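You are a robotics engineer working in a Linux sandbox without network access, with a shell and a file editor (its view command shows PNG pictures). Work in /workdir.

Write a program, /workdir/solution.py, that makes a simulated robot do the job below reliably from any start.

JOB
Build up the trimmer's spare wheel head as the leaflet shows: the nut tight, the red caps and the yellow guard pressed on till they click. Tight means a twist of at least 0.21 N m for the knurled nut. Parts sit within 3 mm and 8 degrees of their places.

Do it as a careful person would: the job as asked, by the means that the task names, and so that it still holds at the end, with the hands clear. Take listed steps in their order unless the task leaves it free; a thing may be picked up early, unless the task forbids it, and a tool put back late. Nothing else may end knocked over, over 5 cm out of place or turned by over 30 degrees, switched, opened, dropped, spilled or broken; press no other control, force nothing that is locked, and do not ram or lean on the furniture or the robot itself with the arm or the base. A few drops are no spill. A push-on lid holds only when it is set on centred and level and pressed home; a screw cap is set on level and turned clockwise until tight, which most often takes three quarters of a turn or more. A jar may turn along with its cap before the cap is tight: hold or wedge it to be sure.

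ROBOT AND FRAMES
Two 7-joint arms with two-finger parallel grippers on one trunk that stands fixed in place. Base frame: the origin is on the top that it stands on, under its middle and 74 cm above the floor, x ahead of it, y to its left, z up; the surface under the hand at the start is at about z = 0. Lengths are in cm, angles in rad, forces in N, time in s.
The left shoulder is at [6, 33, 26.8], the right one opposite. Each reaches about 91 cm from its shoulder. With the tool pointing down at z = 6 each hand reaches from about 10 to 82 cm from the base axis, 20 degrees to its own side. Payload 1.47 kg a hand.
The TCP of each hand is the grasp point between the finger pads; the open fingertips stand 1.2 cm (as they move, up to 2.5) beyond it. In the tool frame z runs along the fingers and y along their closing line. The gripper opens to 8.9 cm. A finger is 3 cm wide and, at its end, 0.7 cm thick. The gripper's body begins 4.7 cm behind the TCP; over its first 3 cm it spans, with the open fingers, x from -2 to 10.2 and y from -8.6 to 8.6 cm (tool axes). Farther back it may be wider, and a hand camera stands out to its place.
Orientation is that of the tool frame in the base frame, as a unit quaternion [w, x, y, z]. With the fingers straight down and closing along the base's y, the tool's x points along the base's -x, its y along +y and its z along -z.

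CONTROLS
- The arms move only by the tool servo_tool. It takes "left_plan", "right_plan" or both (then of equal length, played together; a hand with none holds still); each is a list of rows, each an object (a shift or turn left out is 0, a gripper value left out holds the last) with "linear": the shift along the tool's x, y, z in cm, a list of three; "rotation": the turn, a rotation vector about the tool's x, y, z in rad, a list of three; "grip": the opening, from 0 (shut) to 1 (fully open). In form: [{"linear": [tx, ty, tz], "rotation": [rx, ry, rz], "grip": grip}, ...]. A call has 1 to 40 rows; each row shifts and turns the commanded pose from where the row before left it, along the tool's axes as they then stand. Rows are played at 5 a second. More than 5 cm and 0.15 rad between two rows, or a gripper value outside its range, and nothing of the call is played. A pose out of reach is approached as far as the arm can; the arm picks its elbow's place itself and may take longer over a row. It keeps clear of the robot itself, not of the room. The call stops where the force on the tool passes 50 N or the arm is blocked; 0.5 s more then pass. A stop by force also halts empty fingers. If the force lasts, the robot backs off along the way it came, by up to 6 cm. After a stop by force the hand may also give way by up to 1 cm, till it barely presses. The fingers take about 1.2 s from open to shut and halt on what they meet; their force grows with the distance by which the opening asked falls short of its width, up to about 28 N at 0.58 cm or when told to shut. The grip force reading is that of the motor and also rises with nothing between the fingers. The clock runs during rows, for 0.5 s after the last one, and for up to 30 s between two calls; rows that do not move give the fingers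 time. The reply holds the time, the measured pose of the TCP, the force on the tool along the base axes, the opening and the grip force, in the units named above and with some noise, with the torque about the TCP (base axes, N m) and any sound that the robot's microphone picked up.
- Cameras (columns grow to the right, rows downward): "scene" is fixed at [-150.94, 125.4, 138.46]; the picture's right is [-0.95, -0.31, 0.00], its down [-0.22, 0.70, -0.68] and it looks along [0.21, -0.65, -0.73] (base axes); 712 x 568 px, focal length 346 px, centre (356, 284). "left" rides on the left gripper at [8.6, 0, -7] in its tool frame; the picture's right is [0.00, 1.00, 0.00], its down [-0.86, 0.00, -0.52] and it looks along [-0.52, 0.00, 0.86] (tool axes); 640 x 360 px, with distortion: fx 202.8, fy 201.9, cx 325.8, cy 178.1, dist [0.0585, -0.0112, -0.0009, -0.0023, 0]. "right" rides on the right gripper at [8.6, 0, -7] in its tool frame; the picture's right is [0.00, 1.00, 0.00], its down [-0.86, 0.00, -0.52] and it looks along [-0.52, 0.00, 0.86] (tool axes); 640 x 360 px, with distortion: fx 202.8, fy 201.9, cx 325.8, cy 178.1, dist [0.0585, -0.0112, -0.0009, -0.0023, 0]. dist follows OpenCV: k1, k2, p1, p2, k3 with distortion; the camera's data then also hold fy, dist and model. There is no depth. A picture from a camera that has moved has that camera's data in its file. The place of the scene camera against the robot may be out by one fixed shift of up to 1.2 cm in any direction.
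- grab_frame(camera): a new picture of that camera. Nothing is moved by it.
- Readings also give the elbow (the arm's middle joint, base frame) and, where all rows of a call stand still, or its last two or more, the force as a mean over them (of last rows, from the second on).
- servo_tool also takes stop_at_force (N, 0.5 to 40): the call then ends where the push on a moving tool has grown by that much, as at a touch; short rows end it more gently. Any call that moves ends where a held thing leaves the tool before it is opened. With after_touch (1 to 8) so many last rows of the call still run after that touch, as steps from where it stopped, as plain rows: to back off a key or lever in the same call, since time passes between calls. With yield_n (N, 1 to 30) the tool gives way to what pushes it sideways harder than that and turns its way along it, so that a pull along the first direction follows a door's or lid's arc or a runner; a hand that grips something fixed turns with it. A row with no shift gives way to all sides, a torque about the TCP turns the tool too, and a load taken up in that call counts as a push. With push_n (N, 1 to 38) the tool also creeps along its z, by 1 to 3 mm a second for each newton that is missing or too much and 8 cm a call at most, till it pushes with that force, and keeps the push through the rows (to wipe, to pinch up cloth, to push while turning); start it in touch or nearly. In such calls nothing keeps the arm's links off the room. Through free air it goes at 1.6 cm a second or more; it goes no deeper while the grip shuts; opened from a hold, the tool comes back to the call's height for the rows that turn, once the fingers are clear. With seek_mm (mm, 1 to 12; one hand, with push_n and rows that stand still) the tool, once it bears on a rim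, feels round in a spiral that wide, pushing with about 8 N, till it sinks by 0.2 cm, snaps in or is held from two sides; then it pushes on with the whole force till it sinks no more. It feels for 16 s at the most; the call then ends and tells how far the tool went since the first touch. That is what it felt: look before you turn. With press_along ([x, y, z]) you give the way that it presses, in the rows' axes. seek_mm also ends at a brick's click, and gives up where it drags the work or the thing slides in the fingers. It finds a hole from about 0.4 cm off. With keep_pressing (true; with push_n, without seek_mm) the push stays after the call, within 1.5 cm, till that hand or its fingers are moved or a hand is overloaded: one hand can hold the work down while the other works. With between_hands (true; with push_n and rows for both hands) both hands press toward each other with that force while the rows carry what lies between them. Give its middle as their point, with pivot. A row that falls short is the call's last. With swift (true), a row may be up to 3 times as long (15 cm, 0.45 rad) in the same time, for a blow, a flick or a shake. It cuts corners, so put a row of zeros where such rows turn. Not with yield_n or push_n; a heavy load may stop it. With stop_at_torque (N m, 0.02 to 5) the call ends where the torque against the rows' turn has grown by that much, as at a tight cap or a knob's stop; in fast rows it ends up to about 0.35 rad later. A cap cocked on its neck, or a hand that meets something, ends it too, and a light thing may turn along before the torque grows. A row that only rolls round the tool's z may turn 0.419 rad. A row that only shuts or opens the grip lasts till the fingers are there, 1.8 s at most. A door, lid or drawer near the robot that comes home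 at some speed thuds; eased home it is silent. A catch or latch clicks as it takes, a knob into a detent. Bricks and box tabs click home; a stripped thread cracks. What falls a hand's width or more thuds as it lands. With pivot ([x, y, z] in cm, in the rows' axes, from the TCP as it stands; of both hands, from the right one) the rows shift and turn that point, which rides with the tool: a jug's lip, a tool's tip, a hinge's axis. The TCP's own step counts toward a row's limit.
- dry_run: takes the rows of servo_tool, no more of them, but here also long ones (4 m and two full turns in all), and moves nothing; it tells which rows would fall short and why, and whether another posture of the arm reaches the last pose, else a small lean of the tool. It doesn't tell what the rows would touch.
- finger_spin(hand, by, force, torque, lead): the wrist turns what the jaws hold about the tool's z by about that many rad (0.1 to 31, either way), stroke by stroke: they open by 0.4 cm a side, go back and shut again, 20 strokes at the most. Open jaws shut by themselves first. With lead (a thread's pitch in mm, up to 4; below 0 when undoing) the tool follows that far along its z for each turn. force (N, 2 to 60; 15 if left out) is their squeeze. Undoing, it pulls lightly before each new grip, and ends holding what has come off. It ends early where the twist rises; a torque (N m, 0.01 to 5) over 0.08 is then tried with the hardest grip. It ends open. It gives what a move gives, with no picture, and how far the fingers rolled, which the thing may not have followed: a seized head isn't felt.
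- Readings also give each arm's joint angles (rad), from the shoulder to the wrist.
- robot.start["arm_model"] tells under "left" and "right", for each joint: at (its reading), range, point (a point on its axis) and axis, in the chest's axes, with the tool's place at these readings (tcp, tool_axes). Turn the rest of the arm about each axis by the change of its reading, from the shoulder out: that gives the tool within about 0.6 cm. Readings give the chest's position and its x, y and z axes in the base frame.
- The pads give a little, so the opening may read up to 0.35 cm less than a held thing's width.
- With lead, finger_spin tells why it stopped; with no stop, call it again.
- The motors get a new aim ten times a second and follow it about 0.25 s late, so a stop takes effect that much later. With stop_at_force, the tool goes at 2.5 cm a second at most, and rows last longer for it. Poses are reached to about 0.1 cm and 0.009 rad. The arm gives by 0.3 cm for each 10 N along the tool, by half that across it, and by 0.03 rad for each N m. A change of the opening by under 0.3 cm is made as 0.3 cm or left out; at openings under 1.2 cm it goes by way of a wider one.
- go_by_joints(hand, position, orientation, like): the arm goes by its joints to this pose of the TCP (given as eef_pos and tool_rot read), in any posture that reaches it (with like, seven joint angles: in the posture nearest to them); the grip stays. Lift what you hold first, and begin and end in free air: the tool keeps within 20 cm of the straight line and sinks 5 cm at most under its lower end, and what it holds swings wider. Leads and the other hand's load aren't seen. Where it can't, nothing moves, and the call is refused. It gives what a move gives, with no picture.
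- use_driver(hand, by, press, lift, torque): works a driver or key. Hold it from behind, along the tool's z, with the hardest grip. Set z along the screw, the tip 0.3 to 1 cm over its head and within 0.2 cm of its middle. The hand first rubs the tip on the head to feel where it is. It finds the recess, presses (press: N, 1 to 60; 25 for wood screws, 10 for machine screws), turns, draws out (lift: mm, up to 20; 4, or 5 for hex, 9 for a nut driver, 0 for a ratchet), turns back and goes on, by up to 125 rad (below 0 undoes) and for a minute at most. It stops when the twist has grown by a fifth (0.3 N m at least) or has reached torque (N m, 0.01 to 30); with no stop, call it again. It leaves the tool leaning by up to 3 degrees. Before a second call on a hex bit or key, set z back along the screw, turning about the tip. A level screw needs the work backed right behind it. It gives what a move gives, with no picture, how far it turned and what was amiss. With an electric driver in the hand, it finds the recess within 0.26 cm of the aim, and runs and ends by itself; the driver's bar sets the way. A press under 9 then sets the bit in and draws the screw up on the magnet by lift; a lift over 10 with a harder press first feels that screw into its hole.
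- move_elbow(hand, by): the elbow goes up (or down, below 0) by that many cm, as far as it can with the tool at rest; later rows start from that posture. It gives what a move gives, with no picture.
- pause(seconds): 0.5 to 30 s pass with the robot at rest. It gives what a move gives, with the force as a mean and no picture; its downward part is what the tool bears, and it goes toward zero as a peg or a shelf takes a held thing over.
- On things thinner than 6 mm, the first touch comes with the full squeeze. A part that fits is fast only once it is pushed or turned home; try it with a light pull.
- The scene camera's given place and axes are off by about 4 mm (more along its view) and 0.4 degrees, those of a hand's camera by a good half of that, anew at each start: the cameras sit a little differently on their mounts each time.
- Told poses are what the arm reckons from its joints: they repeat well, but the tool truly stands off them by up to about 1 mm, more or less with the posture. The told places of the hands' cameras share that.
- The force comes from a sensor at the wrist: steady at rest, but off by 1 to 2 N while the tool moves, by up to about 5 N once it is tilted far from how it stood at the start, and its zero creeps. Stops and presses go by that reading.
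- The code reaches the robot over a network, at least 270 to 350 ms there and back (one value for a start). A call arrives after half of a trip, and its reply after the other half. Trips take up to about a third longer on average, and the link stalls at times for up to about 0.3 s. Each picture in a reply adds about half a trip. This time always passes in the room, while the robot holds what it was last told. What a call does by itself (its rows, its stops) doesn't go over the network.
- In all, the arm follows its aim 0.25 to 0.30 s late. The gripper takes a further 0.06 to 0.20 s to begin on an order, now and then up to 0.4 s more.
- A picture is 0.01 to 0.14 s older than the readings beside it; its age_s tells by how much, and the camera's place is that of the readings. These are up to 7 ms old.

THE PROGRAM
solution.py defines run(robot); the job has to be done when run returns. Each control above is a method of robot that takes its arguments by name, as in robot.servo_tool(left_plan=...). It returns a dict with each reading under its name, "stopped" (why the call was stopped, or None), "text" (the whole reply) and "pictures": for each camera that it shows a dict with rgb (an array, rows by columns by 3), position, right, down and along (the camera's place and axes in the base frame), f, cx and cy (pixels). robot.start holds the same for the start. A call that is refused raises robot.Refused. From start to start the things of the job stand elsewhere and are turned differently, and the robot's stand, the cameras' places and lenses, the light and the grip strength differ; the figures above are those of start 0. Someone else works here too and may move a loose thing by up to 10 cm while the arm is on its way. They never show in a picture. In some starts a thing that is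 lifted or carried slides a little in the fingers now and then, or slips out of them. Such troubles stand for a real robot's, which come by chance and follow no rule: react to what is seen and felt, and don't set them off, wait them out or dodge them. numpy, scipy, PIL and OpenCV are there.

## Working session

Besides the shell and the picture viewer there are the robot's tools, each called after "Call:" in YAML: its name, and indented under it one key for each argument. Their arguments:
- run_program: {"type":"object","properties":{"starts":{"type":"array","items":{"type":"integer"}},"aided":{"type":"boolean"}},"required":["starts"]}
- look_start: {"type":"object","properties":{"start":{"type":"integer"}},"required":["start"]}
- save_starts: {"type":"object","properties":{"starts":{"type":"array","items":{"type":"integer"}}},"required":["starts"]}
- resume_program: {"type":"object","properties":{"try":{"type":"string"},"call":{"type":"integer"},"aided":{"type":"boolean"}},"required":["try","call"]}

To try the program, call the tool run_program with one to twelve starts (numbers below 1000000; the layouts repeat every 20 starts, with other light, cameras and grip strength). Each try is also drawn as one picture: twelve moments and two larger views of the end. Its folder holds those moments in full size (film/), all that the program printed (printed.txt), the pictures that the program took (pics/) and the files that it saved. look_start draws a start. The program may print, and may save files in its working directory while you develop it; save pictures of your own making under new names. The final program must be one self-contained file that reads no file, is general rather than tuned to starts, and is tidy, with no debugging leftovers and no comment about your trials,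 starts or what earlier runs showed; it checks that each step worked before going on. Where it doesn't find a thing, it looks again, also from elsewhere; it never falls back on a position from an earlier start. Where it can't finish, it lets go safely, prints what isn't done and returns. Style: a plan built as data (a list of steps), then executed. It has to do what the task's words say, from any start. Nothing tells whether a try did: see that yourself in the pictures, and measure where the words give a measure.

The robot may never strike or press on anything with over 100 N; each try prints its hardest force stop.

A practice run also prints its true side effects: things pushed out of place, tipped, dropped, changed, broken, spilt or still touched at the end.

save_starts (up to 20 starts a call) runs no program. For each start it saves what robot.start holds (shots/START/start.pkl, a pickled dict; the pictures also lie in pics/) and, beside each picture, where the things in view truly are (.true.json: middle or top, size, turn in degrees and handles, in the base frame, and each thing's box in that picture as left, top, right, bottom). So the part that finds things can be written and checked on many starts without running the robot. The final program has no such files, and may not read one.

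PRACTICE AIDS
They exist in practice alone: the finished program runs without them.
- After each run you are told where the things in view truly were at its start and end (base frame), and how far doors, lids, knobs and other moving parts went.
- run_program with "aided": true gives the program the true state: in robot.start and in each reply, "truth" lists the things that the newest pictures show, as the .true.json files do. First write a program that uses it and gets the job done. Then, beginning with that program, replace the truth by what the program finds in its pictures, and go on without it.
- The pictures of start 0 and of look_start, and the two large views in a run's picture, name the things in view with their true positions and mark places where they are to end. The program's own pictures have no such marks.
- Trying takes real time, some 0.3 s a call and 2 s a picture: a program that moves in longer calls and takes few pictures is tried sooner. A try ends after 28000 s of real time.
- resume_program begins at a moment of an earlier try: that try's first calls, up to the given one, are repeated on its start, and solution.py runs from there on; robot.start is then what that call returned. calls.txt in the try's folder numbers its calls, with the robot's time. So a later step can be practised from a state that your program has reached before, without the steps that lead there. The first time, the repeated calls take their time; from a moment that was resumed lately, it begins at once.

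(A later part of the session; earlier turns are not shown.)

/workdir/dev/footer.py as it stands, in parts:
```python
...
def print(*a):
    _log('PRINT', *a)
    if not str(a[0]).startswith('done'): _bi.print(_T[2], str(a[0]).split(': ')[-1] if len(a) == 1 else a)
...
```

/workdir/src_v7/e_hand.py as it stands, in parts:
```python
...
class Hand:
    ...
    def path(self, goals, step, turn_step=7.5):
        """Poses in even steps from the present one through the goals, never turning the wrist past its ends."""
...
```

View /workdir/runs/034_start4009/film.png

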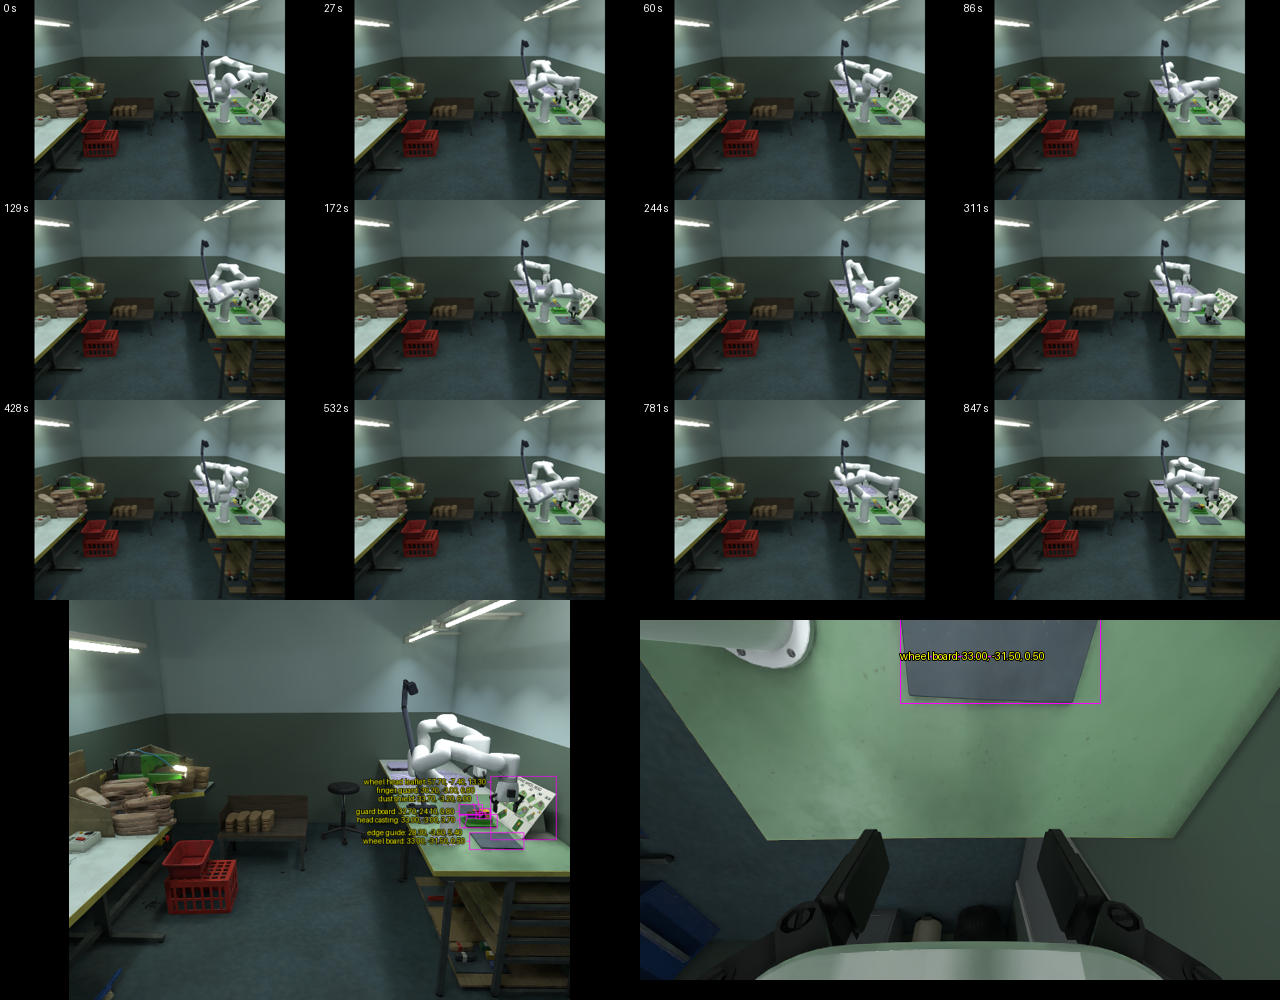

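Call:
run_program:
  starts: [13000,14001,15002,16003,17004,18005,19011,20014]

```text
start 13000: the program ran to its end; ended at 762 s after 359 calls; force stops 0; side effects: none; picture: runs/035_start13000/film.png
truly, at the start (base frame, cm): flanged bush middle [36.7, -26.3, 1.9], turned -84.0 degrees; dust shield middle [35.9, 30.3, 2.6], turned 82.0 degrees; spare feed wheel middle [36.1, -20.1, 1.5], turned -166.0 degrees; spare pinch wheel middle [36.3, -14.9, 1.5], turned -94.0 degrees; edge guide middle [28.5, 29.9, 1.7], turned 104.0 degrees; spindle cap middle [27.5, -15.3, 1.7], turned -151.0 degrees; spindle cap middle [28.5, 38.7, 1.7], turned 148.0 degrees; knurled nut middle [29.9, -20.0, 1.7], turned -94.0 degrees; finger guard middle [35.1, 42.3, 3.1], turned -92.0 degrees; wheel head leaflet middle [59.8, 8.2, 13.3], turned -91.0 degrees; head casting middle [33.0, 7.0, 3.7], turned -90.0 degrees; wheel board middle [30.3, -20.5, 0.5], turned -94.0 degrees; guard board middle [30.2, 36.3, 0.8], turned -92.0 degrees
truly, at the end (base frame, cm): dust shield middle [33.7, 6.7, 6.0], turned -90.0 degrees; spare feed wheel middle [33.0, 8.4, 5.9], turned 109.0 degrees; spare pinch wheel middle [33.0, 5.0, 5.9], turned -40.0 degrees; edge guide middle [28.3, 6.4, 5.4], turned -90.0 degrees; spindle cap middle [33.0, 5.0, 7.4], turned 178.0 degrees; spindle cap middle [33.0, 8.5, 7.4], turned 109.0 degrees; knurled nut middle [27.2, 6.4, 7.0], turned -103.0 degrees; finger guard middle [36.2, 7.0, 6.8], turned -90.0 degrees; head casting middle [33.0, 7.0, 3.7], turned -90.0 degrees; wheel head leaflet middle [59.8, 8.2, 13.3], turned -91.0 degrees; wheel board middle [30.3, -20.5, 0.5], turned -94.0 degrees; guard board middle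 [30.2, 36.3, 0.8], turned -92.0 degrees
done: look round the bench
bush on the left spindle: the flanged bush was not between the fingers
done: bush on the left spindle
done: bush on the right spindle
done: dust shield over the bushes, lip at the back
done: feed wheel on the left bush
done: pinch wheel on the right bush
done: red cap pressed on the left spindle
done: red cap pressed on the right spindle
done: edge guide on stud and dowel, point to the wheels
done: knurled nut tight on the stud
done: yellow guard pressed on the rear pins
done: last look at the finished head

start 14001: the program ran to its end; ended at 786 s after 367 calls; force stops 0; side effects: none; picture: runs/035_start14001/film.png
truly, at the start (base frame, cm): flanged bush middle [24.6, 30.7, 1.9], turned 156.0 degrees; flanged bush middle [35.3, -38.2, 1.9], turned -92.0 degrees; dust shield middle [25.8, 18.7, 1.9], turned -86.0 degrees; spare feed wheel middle [34.6, -32.7, 1.5], turned -112.0 degrees; spare pinch wheel middle [29.4, -26.5, 1.5], turned -82.0 degrees; edge guide middle [30.2, 31.9, 1.7], turned 88.0 degrees; spindle cap middle [27.5, -37.2, 1.7], turned -172.0 degrees; spindle cap middle [32.8, 22.1, 1.7], turned 10.0 degrees; knurled nut middle [26.1, -31.8, 1.7], turned 72.0 degrees; finger guard middle [36.5, 29.7, 3.1], turned 95.0 degrees; wheel head leaflet middle [56.9, 1.6, 13.3], turned -95.0 degrees; head casting middle [33.0, -3.0, 3.7], turned -90.0 degrees; guard board middle [32.0, 25.5, 0.8], turned -90.0 degrees
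truly, at the end (base frame, cm): dust shield middle [33.7, -3.2, 6.0], turned -90.0 degrees; spare feed wheel middle [33.0, -1.5, 5.9], turned 176.0 degrees; spare pinch wheel middle [33.0, -4.9, 5.9], turned 119.0 degrees; edge guide middle [28.4, -3.6, 5.4], turned -90.0 degrees; spindle cap middle [33.0, -1.6, 7.4], turned -173.0 degrees; spindle cap middle [33.0, -5.0, 7.4], turned 9.0 degrees; knurled nut middle [27.2, -3.6, 7.0], turned -85.0 degrees; finger guard middle [36.2, -3.0, 6.8], turned -90.0 degrees; head casting middle [33.0, -3.0, 3.7], turned -90.0 degrees; wheel board middle [29.6, -31.4, 0.5], turned -92.0 degrees; wheel head leaflet middle [56.9, 1.6, 13.3], turned -95.0 degrees; guard board middle [32.0, 25.5, 0.8], turned -90.0 degrees
done: look round the bench
done: bush on the left spindle
done: bush on the right spindle
done: dust shield over the bushes, lip at the back
done: feed wheel on the left bush
done: pinch wheel on the right bush
done: red cap pressed on the left spindle
done: red cap pressed on the right spindle
done: edge guide on stud and dowel, point to the wheels
done: knurled nut tight on the stud
done: yellow guard pressed on the rear pins
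done: last look at the finished head

start 15002: the program ran to its end; ended at 766 s after 342 calls; force stops 0; side effects: none; picture: runs/035_start15002/film.png
truly, at the start (base frame, cm): flanged bush middle [40.2, 29.6, 1.0], turned -80.0 degrees; flanged bush middle [26.3, -11.0, 1.9], turned -173.0 degrees; dust shield middle [28.4, 38.4, 2.3], turned -178.0 degrees; spare feed wheel middle [20.7, -23.2, 1.5], turned 122.0 degrees; spare pinch wheel middle [31.8, -10.1, 1.5], turned -85.0 degrees; spindle cap middle [27.7, -23.0, 1.7], turned 99.0 degrees; knurled nut middle [30.4, -14.9, 1.7], turned -158.0 degrees; finger guard middle [31.7, 46.7, 3.1], turned -90.0 degrees; wheel head leaflet middle [53.0, 7.2, 13.3], turned -89.0 degrees; head casting middle [28.0, 12.0, 3.7], turned -90.0 degrees; wheel board middle [26.9, -16.6, 0.5], turned -85.0 degrees; guard board middle [27.0, 40.5, 0.8], turned -90.0 degrees
truly, at the end (base frame, cm): dust shield middle [28.8, 11.8, 6.0], turned -90.0 degrees; spare feed wheel middle [28.0, 13.4, 5.9], turned 33.0 degrees; spare pinch wheel middle [28.0, 10.0, 5.9], turned 72.0 degrees; edge guide middle [23.3, 11.5, 5.4], turned -90.0 degrees; spindle cap middle [28.0, 13.5, 7.4], turned 82.0 degrees; spindle cap middle [28.0, 10.0, 7.4], turned 161.0 degrees; knurled nut middle [22.2, 11.4, 7.0], turned 24.0 degrees; finger guard middle [31.2, 12.0, 6.8], turned -90.0 degrees; head casting middle [28.0, 12.0, 3.7], turned -90.0 degrees; wheel head leaflet middle [53.0, 7.2, 13.3], turned -89.0 degrees; guard board middle [27.0, 40.5, 0.8], turned -90.0 degrees; wheel board middle [26.9, -16.6, 0.5], turned -85.0 degrees
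done: look round the bench
done: bush on the left spindle
done: bush on the right spindle
done: dust shield over the bushes, lip at the back
done: feed wheel on the left bush
done: pinch wheel on the right bush
done: red cap pressed on the left spindle
done: red cap pressed on the right spindle
done: edge guide on stud and dowel, point to the wheels
done: knurled nut tight on the stud
done: yellow guard pressed on the rear pins
done: last look at the finished head

start 16003: the program ran to its end; ended at 778 s after 355 calls; force stops 0; side effects: none; picture: runs/035_start16003/film.png
truly, at the start (base frame, cm): dust shield middle [33.0, 26.8, 2.6], turned -88.0 degrees; spare feed wheel middle [20.3, -23.7, 1.5], turned -4.0 degrees; spare pinch wheel middle [32.9, -21.8, 1.5], turned 8.0 degrees; edge guide middle [21.3, 29.4, 1.7], turned -88.0 degrees; spindle cap middle [24.3, -30.3, 1.7], turned -10.0 degrees; spindle cap middle [23.8, 34.7, 1.7], turned -112.0 degrees; knurled nut middle [25.3, -22.5, 1.7], turned 168.0 degrees; finger guard middle [29.2, 37.1, 3.1], turned -177.0 degrees; wheel head leaflet middle [53.5, -1.3, 13.3], turned -90.0 degrees; head casting middle [28.0, 2.0, 3.7], turned -90.0 degrees; wheel board middle [27.0, -26.5, 0.5], turned -90.0 degrees; guard board middle [27.1, 31.1, 0.8], turned -88.0 degrees
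truly, at the end (base frame, cm): dust shield middle [28.7, 1.8, 6.0], turned -91.0 degrees; spare feed wheel middle [28.0, 3.5, 5.9], turned -111.0 degrees; spare pinch wheel middle [28.0, 0.1, 5.9], turned 67.0 degrees; edge guide middle [23.4, 1.4, 5.4], turned -90.0 degrees; spindle cap middle [28.0, 3.4, 7.4], turned 29.0 degrees; spindle cap middle [28.0, 0.0, 7.4], turned 124.0 degrees; knurled nut middle [22.2, 1.4, 7.0], turned 8.0 degrees; finger guard middle [31.2, 2.0, 6.8], turned -90.0 degrees; head casting middle [28.0, 2.0, 3.7], turned -90.0 degrees; wheel board middle [27.0, -26.5, 0.5], turned -90.0 degrees; wheel head leaflet middle [53.5, -1.3, 13.3], turned -90.0 degrees; guard board middle [27.1, 31.1, 0.8], turned -88.0 degrees
done: look round the bench
done: bush on the left spindle
done: bush on the right spindle
done: dust shield over the bushes, lip at the back
done: feed wheel on the left bush
done: pinch wheel on the right bush
done: red cap pressed on the left spindle
done: red cap pressed on the right spindle
done: edge guide on stud and dowel, point to the wheels
done: knurled nut tight on the stud
done: yellow guard pressed on the rear pins
done: last look at the finished head

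start 17004: the program ran to its end; ended at 876 s after 402 calls; force stops 0; side effects: none; picture: runs/035_start17004/film.png
truly, at the start (base frame, cm): flanged bush middle [44.3, 17.9, 1.0], turned 20.0 degrees; flanged bush middle [34.6, -17.2, 1.9], turned -135.0 degrees; dust shield middle [39.2, 28.8, 2.6], turned 29.0 degrees; spare feed wheel middle [31.4, -27.2, 1.5], turned 57.0 degrees; spare pinch wheel middle [30.0, -14.5, 1.5], turned -92.0 degrees; edge guide middle [25.3, 30.5, 1.7], turned -178.0 degrees; spindle cap middle [37.5, -26.6, 1.7], turned 162.0 degrees; spindle cap middle [31.3, 32.4, 1.7], turned 48.0 degrees; knurled nut middle [25.4, -20.7, 1.7], turned 156.0 degrees; finger guard middle [33.3, 40.7, 3.1], turned 116.0 degrees; wheel board middle [30.8, -20.3, 0.5], turned -93.0 degrees; head casting middle [33.0, 7.0, 3.7], turned -90.0 degrees; wheel head leaflet middle [59.2, 11.0, 13.3], turned -90.0 degrees; guard board middle [32.0, 35.5, 0.8], turned -90.0 degrees
truly, at the end (base frame, cm): dust shield middle [33.7, 6.8, 6.0], turned -90.0 degrees; spare feed wheel middle [32.9, 8.5, 5.9], turned -93.0 degrees; spare pinch wheel middle [33.0, 5.1, 5.9], turned -35.0 degrees; edge guide middle [28.3, 6.4, 5.4], turned -90.0 degrees; spindle cap middle [33.0, 5.0, 7.4], turned 169.0 degrees; spindle cap middle [33.0, 8.5, 7.4], turned 21.0 degrees; knurled nut middle [27.2, 6.4, 7.0], turned 142.0 degrees; finger guard middle [36.2, 7.0, 6.8], turned -90.0 degrees; head casting middle [33.0, 7.0, 3.7], turned -90.0 degrees; wheel head leaflet middle [59.2, 11.0, 13.3], turned -90.0 degrees; wheel board middle [30.8, -20.3, 0.5], turned -93.0 degrees; guard board middle [32.0, 35.5, 0.8], turned -90.0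 degrees
done: look round the bench
done: bush on the left spindle
done: bush on the right spindle
dust shield over the bushes, lip at the back: no knurled nut was where it had been seen
dust shield over the bushes, lip at the back: the dust shield slid in the fingers
done: dust shield over the bushes, lip at the back
done: feed wheel on the left bush
done: pinch wheel on the right bush
done: red cap pressed on the left spindle
done: red cap pressed on the right spindle
done: edge guide on stud and dowel, point to the wheels
done: knurled nut tight on the stud
done: yellow guard pressed on the rear pins
done: last look at the finished head

start 18005: the program ran to its end; ended at 749 s after 353 calls; force stops 0; side effects: none; picture: runs/035_start18005/film.png
truly, at the start (base frame, cm): flanged bush middle [32.0, -40.6, 1.9], turned -150.0 degrees; dust shield middle [38.1, 16.6, 2.6], turned 174.0 degrees; spare feed wheel middle [26.5, -41.1, 1.5], turned -96.0 degrees; spare pinch wheel middle [37.0, -37.4, 1.5], turned -105.0 degrees; edge guide middle [28.4, 18.3, 1.7], turned 130.0 degrees; spindle cap middle [26.3, -36.8, 1.7], turned -179.0 degrees; spindle cap middle [28.7, 23.8, 1.7], turned 70.0 degrees; knurled nut middle [26.1, -32.2, 1.7], turned 47.0 degrees; finger guard middle [35.5, 28.3, 3.1], turned 149.0 degrees; head casting middle [33.0, -8.0, 3.7], turned -90.0 degrees; wheel head leaflet middle [58.3, -1.4, 13.3], turned -89.0 degrees; wheel board middle [31.7, -35.6, 0.5], turned -96.0 degrees; guard board middle [32.0, 20.5, 0.8], turned -90.0 degrees
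truly, at the end (base frame, cm): dust shield middle [33.7, -8.2, 6.0], turned -90.0 degrees; spare feed wheel middle [33.0, -6.5, 5.9], turned 177.0 degrees; spare pinch wheel middle [33.0, -10.0, 5.9], turned -16.0 degrees; edge guide middle [28.4, -8.6, 5.4], turned -90.0 degrees; spindle cap middle [33.0, -6.5, 7.4], turned -15.0 degrees; spindle cap middle [33.0, -10.0, 7.4], turned 41.0 degrees; knurled nut middle [27.2, -8.6, 7.0], turned 127.0 degrees; finger guard middle [36.2, -8.0, 6.8], turned -90.0 degrees; head casting middle [33.0, -8.0, 3.7], turned -90.0 degrees; wheel board middle [31.7, -35.6, 0.5], turned -96.0 degrees; wheel head leaflet middle [58.3, -1.4, 13.3], turned -89.0 degrees; guard board middle [32.0, 20.5, 0.8], turned -90.0 degrees
done: look round the bench
done: bush on the left spindle
done: bush on the right spindle
done: dust shield over the bushes, lip at the back
done: feed wheel on the left bush
done: pinch wheel on the right bush
done: red cap pressed on the left spindle
done: red cap pressed on the right spindle
done: edge guide on stud and dowel, point to the wheels
done: knurled nut tight on the stud
done: yellow guard pressed on the rear pins
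done: last look at the finished head

start 19011: the program ran to its end; ended at 888 s after 450 calls; force stops 0; side effects: none; picture: runs/035_start19011/film.png
truly, at the start (base frame, cm): flanged bush middle [34.2, 14.1, 1.0], turned 26.0 degrees; flanged bush middle [28.4, -28.3, 1.9], turned 90.0 degrees; dust shield middle [31.5, 26.8, 2.6], turned -93.0 degrees; spare feed wheel middle [22.5, -32.5, 1.5], turned -90.0 degrees; spare pinch wheel middle [33.3, -25.8, 1.5], turned -178.0 degrees; edge guide middle [24.4, 33.4, 1.7], turned 18.0 degrees; finger guard middle [30.6, 37.3, 3.1], turned 85.0 degrees; wheel head leaflet middle [53.0, 4.2, 13.3], turned -84.0 degrees; wheel board middle [27.0, -26.5, 0.5], turned -90.0 degrees; head casting middle [28.0, 2.0, 3.7], turned -90.0 degrees; guard board middle [26.0, 31.7, 0.8], turned -93.0 degrees
truly, at the end (base frame, cm): dust shield middle [28.7, 1.7, 6.0], turned -91.0 degrees; spare feed wheel middle [28.0, 3.4, 5.9], turned -21.0 degrees; spare pinch wheel middle [28.0, 0.1, 5.9], turned -148.0 degrees; edge guide middle [23.4, 1.4, 5.4], turned -90.0 degrees; spindle cap middle [28.0, 0.0, 7.4], turned -105.0 degrees; spindle cap middle [28.0, 3.5, 7.4], turned 144.0 degrees; knurled nut middle [22.2, 1.4, 7.0], turned 149.0 degrees; finger guard middle [31.2, 2.0, 6.8], turned -90.0 degrees; head casting middle [28.0, 2.0, 3.7], turned -90.0 degrees; wheel head leaflet middle [53.0, 4.2, 13.3], turned -84.0 degrees; wheel board middle [27.0, -26.5, 0.5], turned -90.0 degrees; guard board middle [26.0, 31.7, 0.8], turned -93.0 degrees
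done: look round the bench
bush on the left spindle: the flanged bush slipped out of the fingers
done: bush on the left spindle
done: bush on the right spindle
done: dust shield over the bushes, lip at the back
done: feed wheel on the left bush
done: pinch wheel on the right bush
red cap pressed on the left spindle: the spindle cap was not between the fingers
done: red cap pressed on the left spindle
done: red cap pressed on the right spindle
done: edge guide on stud and dowel, point to the wheels
knurled nut tight on the stud: the knurled nut slipped out of the fingers
done: knurled nut tight on the stud
done: yellow guard pressed on the rear pins
done: last look at the finished head

start 20014: the program ran to its end; ended at 793 s after 360 calls; force stops 0; side effects: none; picture: runs/035_start20014/film.png
truly, at the start (base frame, cm): flanged bush middle [38.6, -36.7, 1.9], turned -85.0 degrees; dust shield middle [34.5, 21.3, 2.4], turned 5.0 degrees; spare feed wheel middle [31.0, -37.7, 1.5], turned -32.0 degrees; spare pinch wheel middle [36.2, -25.6, 1.5], turned -159.0 degrees; edge guide middle [25.3, 20.3, 1.7], turned -85.0 degrees; spindle cap middle [27.3, -32.4, 1.7], turned 49.0 degrees; spindle cap middle [28.1, 25.9, 1.7], turned 20.0 degrees; knurled nut middle [26.4, -25.4, 1.7], turned 171.0 degrees; finger guard middle [35.8, 27.8, 3.1], turned 88.0 degrees; head casting middle [33.0, -3.0, 3.7], turned -90.0 degrees; wheel head leaflet middle [58.3, -4.4, 13.3], turned -89.0 degrees; wheel board middle [32.1, -30.7, 0.5], turned -85.0 degrees; guard board middle [31.0, 22.3, 0.8], turned -85.0 degrees
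truly, at the end (base frame, cm): dust shield middle [33.8, -3.2, 6.0], turned -90.0 degrees; spare feed wheel middle [33.1, -1.5, 5.9], turned -106.0 degrees; spare pinch wheel middle [33.0, -5.0, 5.9], turned -98.0 degrees; edge guide middle [28.4, -3.6, 5.4], turned -90.0 degrees; spindle cap middle [33.0, -1.5, 7.4], turned 132.0 degrees; spindle cap middle [33.0, -5.0, 7.4], turned 5.0 degrees; knurled nut middle [27.2, -3.6, 7.0], turned 148.0 degrees; finger guard middle [36.2, -3.0, 6.8], turned -90.0 degrees; head casting middle [33.0, -3.0, 3.7], turned -90.0 degrees; wheel board middle [32.1, -30.7, 0.5], turned -85.0 degrees; wheel head leaflet middle [58.3, -4.4, 13.3], turned -89.0 degrees; guard board middle [31.0, 22.3, 0.8], turned -85.0 degrees; press plate middle [37.0, -31.0, -14.7], turned -90.0 degrees
done: look round the bench
done: bush on the left spindle
done: bush on the right spindle
done: dust shield over the bushes, lip at the back
done: feed wheel on the left bush
done: pinch wheel on the right bush
done: red cap pressed on the left spindle
done: red cap pressed on the right spindle
done: edge guide on stud and dowel, point to the wheels
done: knurled nut tight on the stud
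done: yellow guard pressed on the rear pins
done: last look at the finished head
```

```bash
cd /workdir && python3 - <<'E'
import glob,os
from PIL import Image, ImageDraw
ims=[]
for s in (17004,19011,13000,20014):
    ps=sorted(glob.glob(f'runs/035_start{s}/pics/*.png'))
    ps=[p for p in ps if 'scene' not in p]
    print(s,len(ps),[os.path.basename(p) for p in ps[-6:]])
E
for s in 13000 14001 15002 16003 17004 18005 19011 20014; do echo "$s clicks: $(grep -ci click runs/035_start$s/calls.txt) thuds: $(grep -ci thud runs/035_start$s/calls.txt) crack: $(grep -ci crack runs/035_start$s/calls.txt)"; done
grep -i finger_spin runs/035_start19011/calls.txt | cut -c1-400; tail -12 runs/035_start19011/calls.txt | cut -c1-220
```

```text
17004 75 ['416_right.png', '422_left.png', '425_left.png', '430_left.png', '436_left.png', '451_left.png']
19011 81 ['464_right.png', '470_left.png', '473_left.png', '478_left.png', '484_left.png', '500_left.png']
13000 67 ['369_right.png', '374_left.png', '377_left.png', '382_left.png', '388_left.png', '405_left.png']
20014 67 ['370_right.png', '375_left.png', '378_left.png', '383_left.png', '390_left.png', '407_left.png']
13000 clicks: 0 thuds: 0 crack: 0
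14001 clicks: 0 thuds: 0 crack: 0
15002 clicks: 0 thuds: 0 crack: 0
16003 clicks: 0 thuds: 0 crack: 0
17004 clicks: 0 thuds: 0 crack: 0
18005 clicks: 0 thuds: 0 crack: 0
19011 clicks: 0 thuds: 0 crack: 0
20014 clicks: 0 thuds: 0 crack: 0
409 717.6 s finger_spin
410 780.6 s finger_spin
411 815.8 s finger_spin
439 870.4 s servo_tool
440 873.6 s servo_tool
441 875.5 s servo_tool
442 877.4 s servo_tool
443 878.9 s servo_tool
444 880.2 s servo_tool
445 880.6 s dry_run
446 881.9 s servo_tool
447 884.1 s servo_tool
448 884.5 s grab_frame
449 885.8 s servo_tool
450 887.3 s servo_tool
```

```bash
cd /workdir && python3 - <<'E'
import glob,os
from PIL import Image, ImageDraw
S=(13000,14001,15002,16003,17004,18005,19011,20014)
W,H=640,360
sheet=Image.new('RGB',(W*2,H*4))
for i,s in enumerate(S):
    ps=[p for p in sorted(glob.glob(f'runs/035_start{s}/pics/*.png')) if 'scene' not in p]
    im=Image.open(ps[-1]).convert('RGB')
    im=im.crop((160,60,480,240)).resize((W,H),Image.LANCZOS)
    ImageDraw.Draw(im).text((5,5),str(s),fill=(255,255,0))
    sheet.paste(im,((i%2)*W,(i//2)*H))
sheet.save('/tmp/final_sheet_035.png')
E
grep -n -i "click" solution.py | head -20; grep -n "finger_spin" -A14 solution.py | head -70
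```

```text
1012:        self.clicked = False
1023:        self.clicked |= any('snap' in line or 'click' in line for line in reply['text'].split('\n') if line.startswith('heard'))
1561:        hand.clicked = False
1585:        """Presses on the part with the shut fingertips, ever harder and giving way sideways, till it clicks."""
1593:                if not hand.clicked:
1595:            if not hand.clicked:
1598:        if not hand.clicked:
1599:            raise Trouble(f'the {step.kind.name} did not click')
1159:        return self.read(self.robot.finger_spin(hand=self.name, by=angle, force=15, torque=torque, lead=lead))['text']
1160-
1161-    def look(self):
1162-        return View(self.robot.grab_frame(camera=self.name)['pictures'][self.name], self.camera, self.gap)
1163-
1164-
1165-# ---------------------------------------------------------------- grasps
1166-
1167-ROOM = [(.8, .8), (.6, .45), (.4, .25), (.25, .1)]       # slack of each finger and margin around the hand, roomiest first
1168-PITCHES = (0, 10, 20, 28, -10, -20, -28)
1169-RUN_UP = {SHIELD: 20, NUT: 10}      # flat parts that lie upside down are taken at this pitch, to be tipped the farther
1170-
1171-
1172-@dataclass
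1173-class Grasp:
```

View /tmp/final_sheet_035.png

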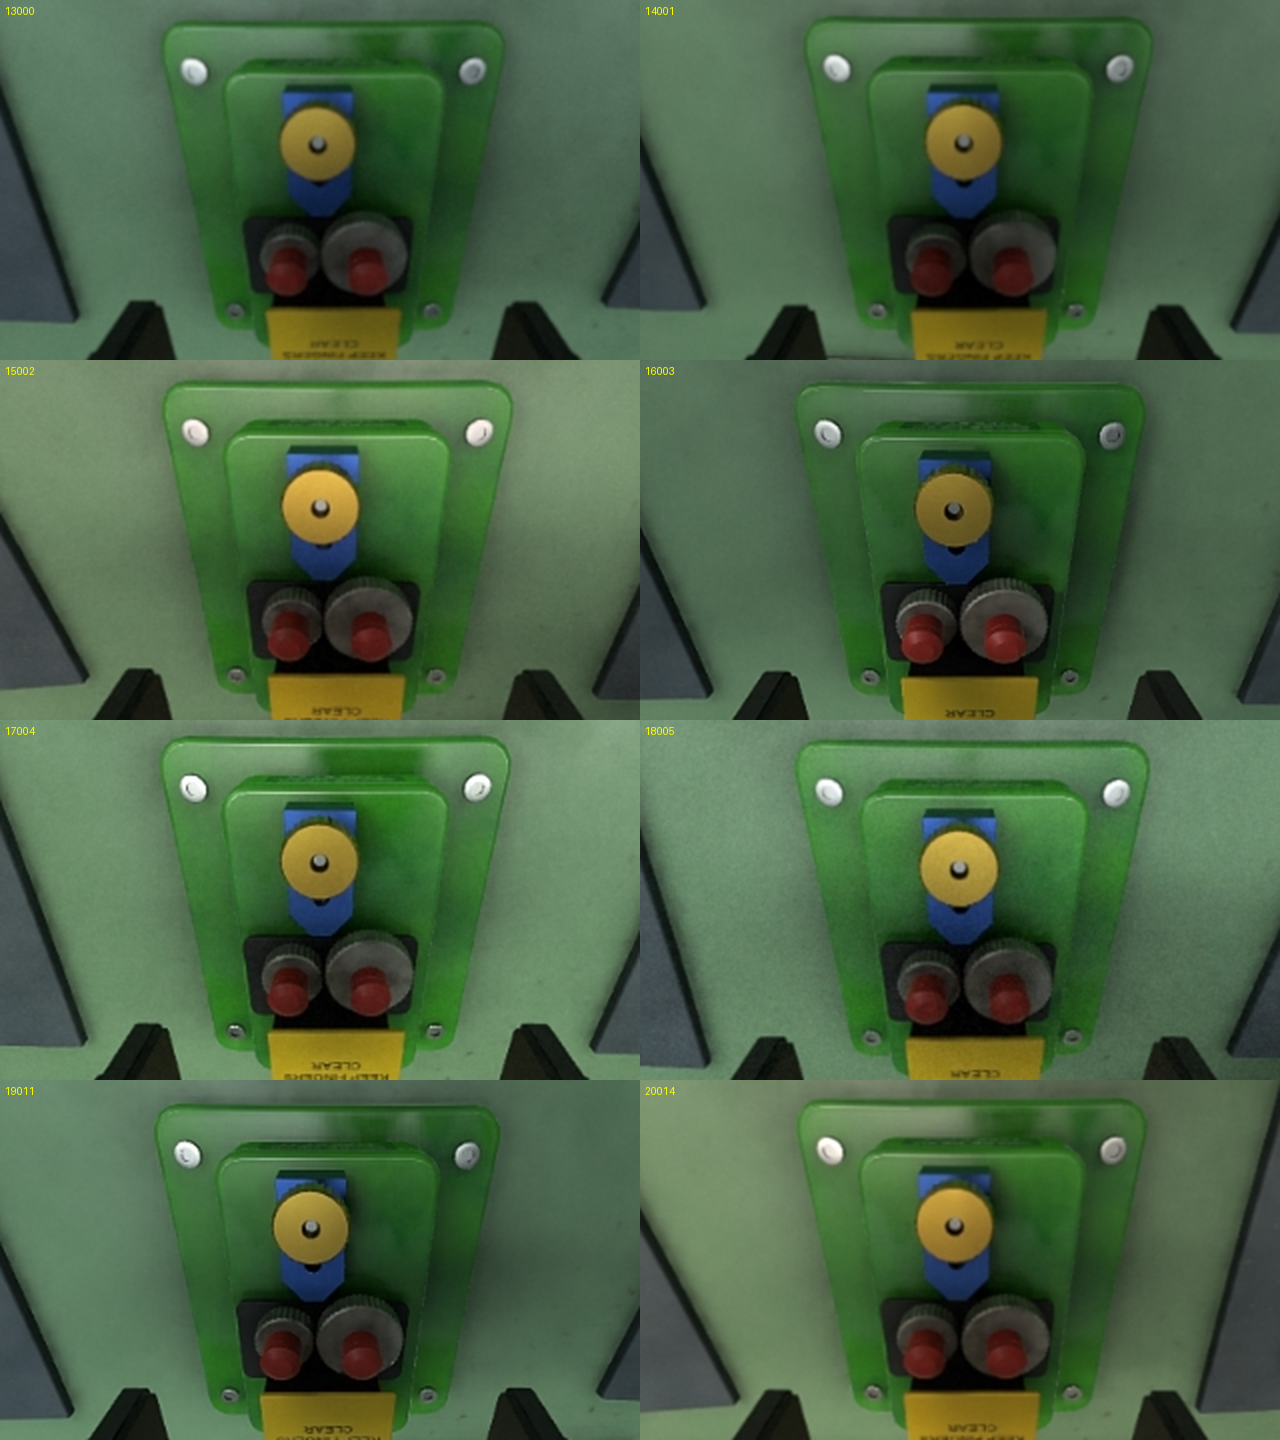

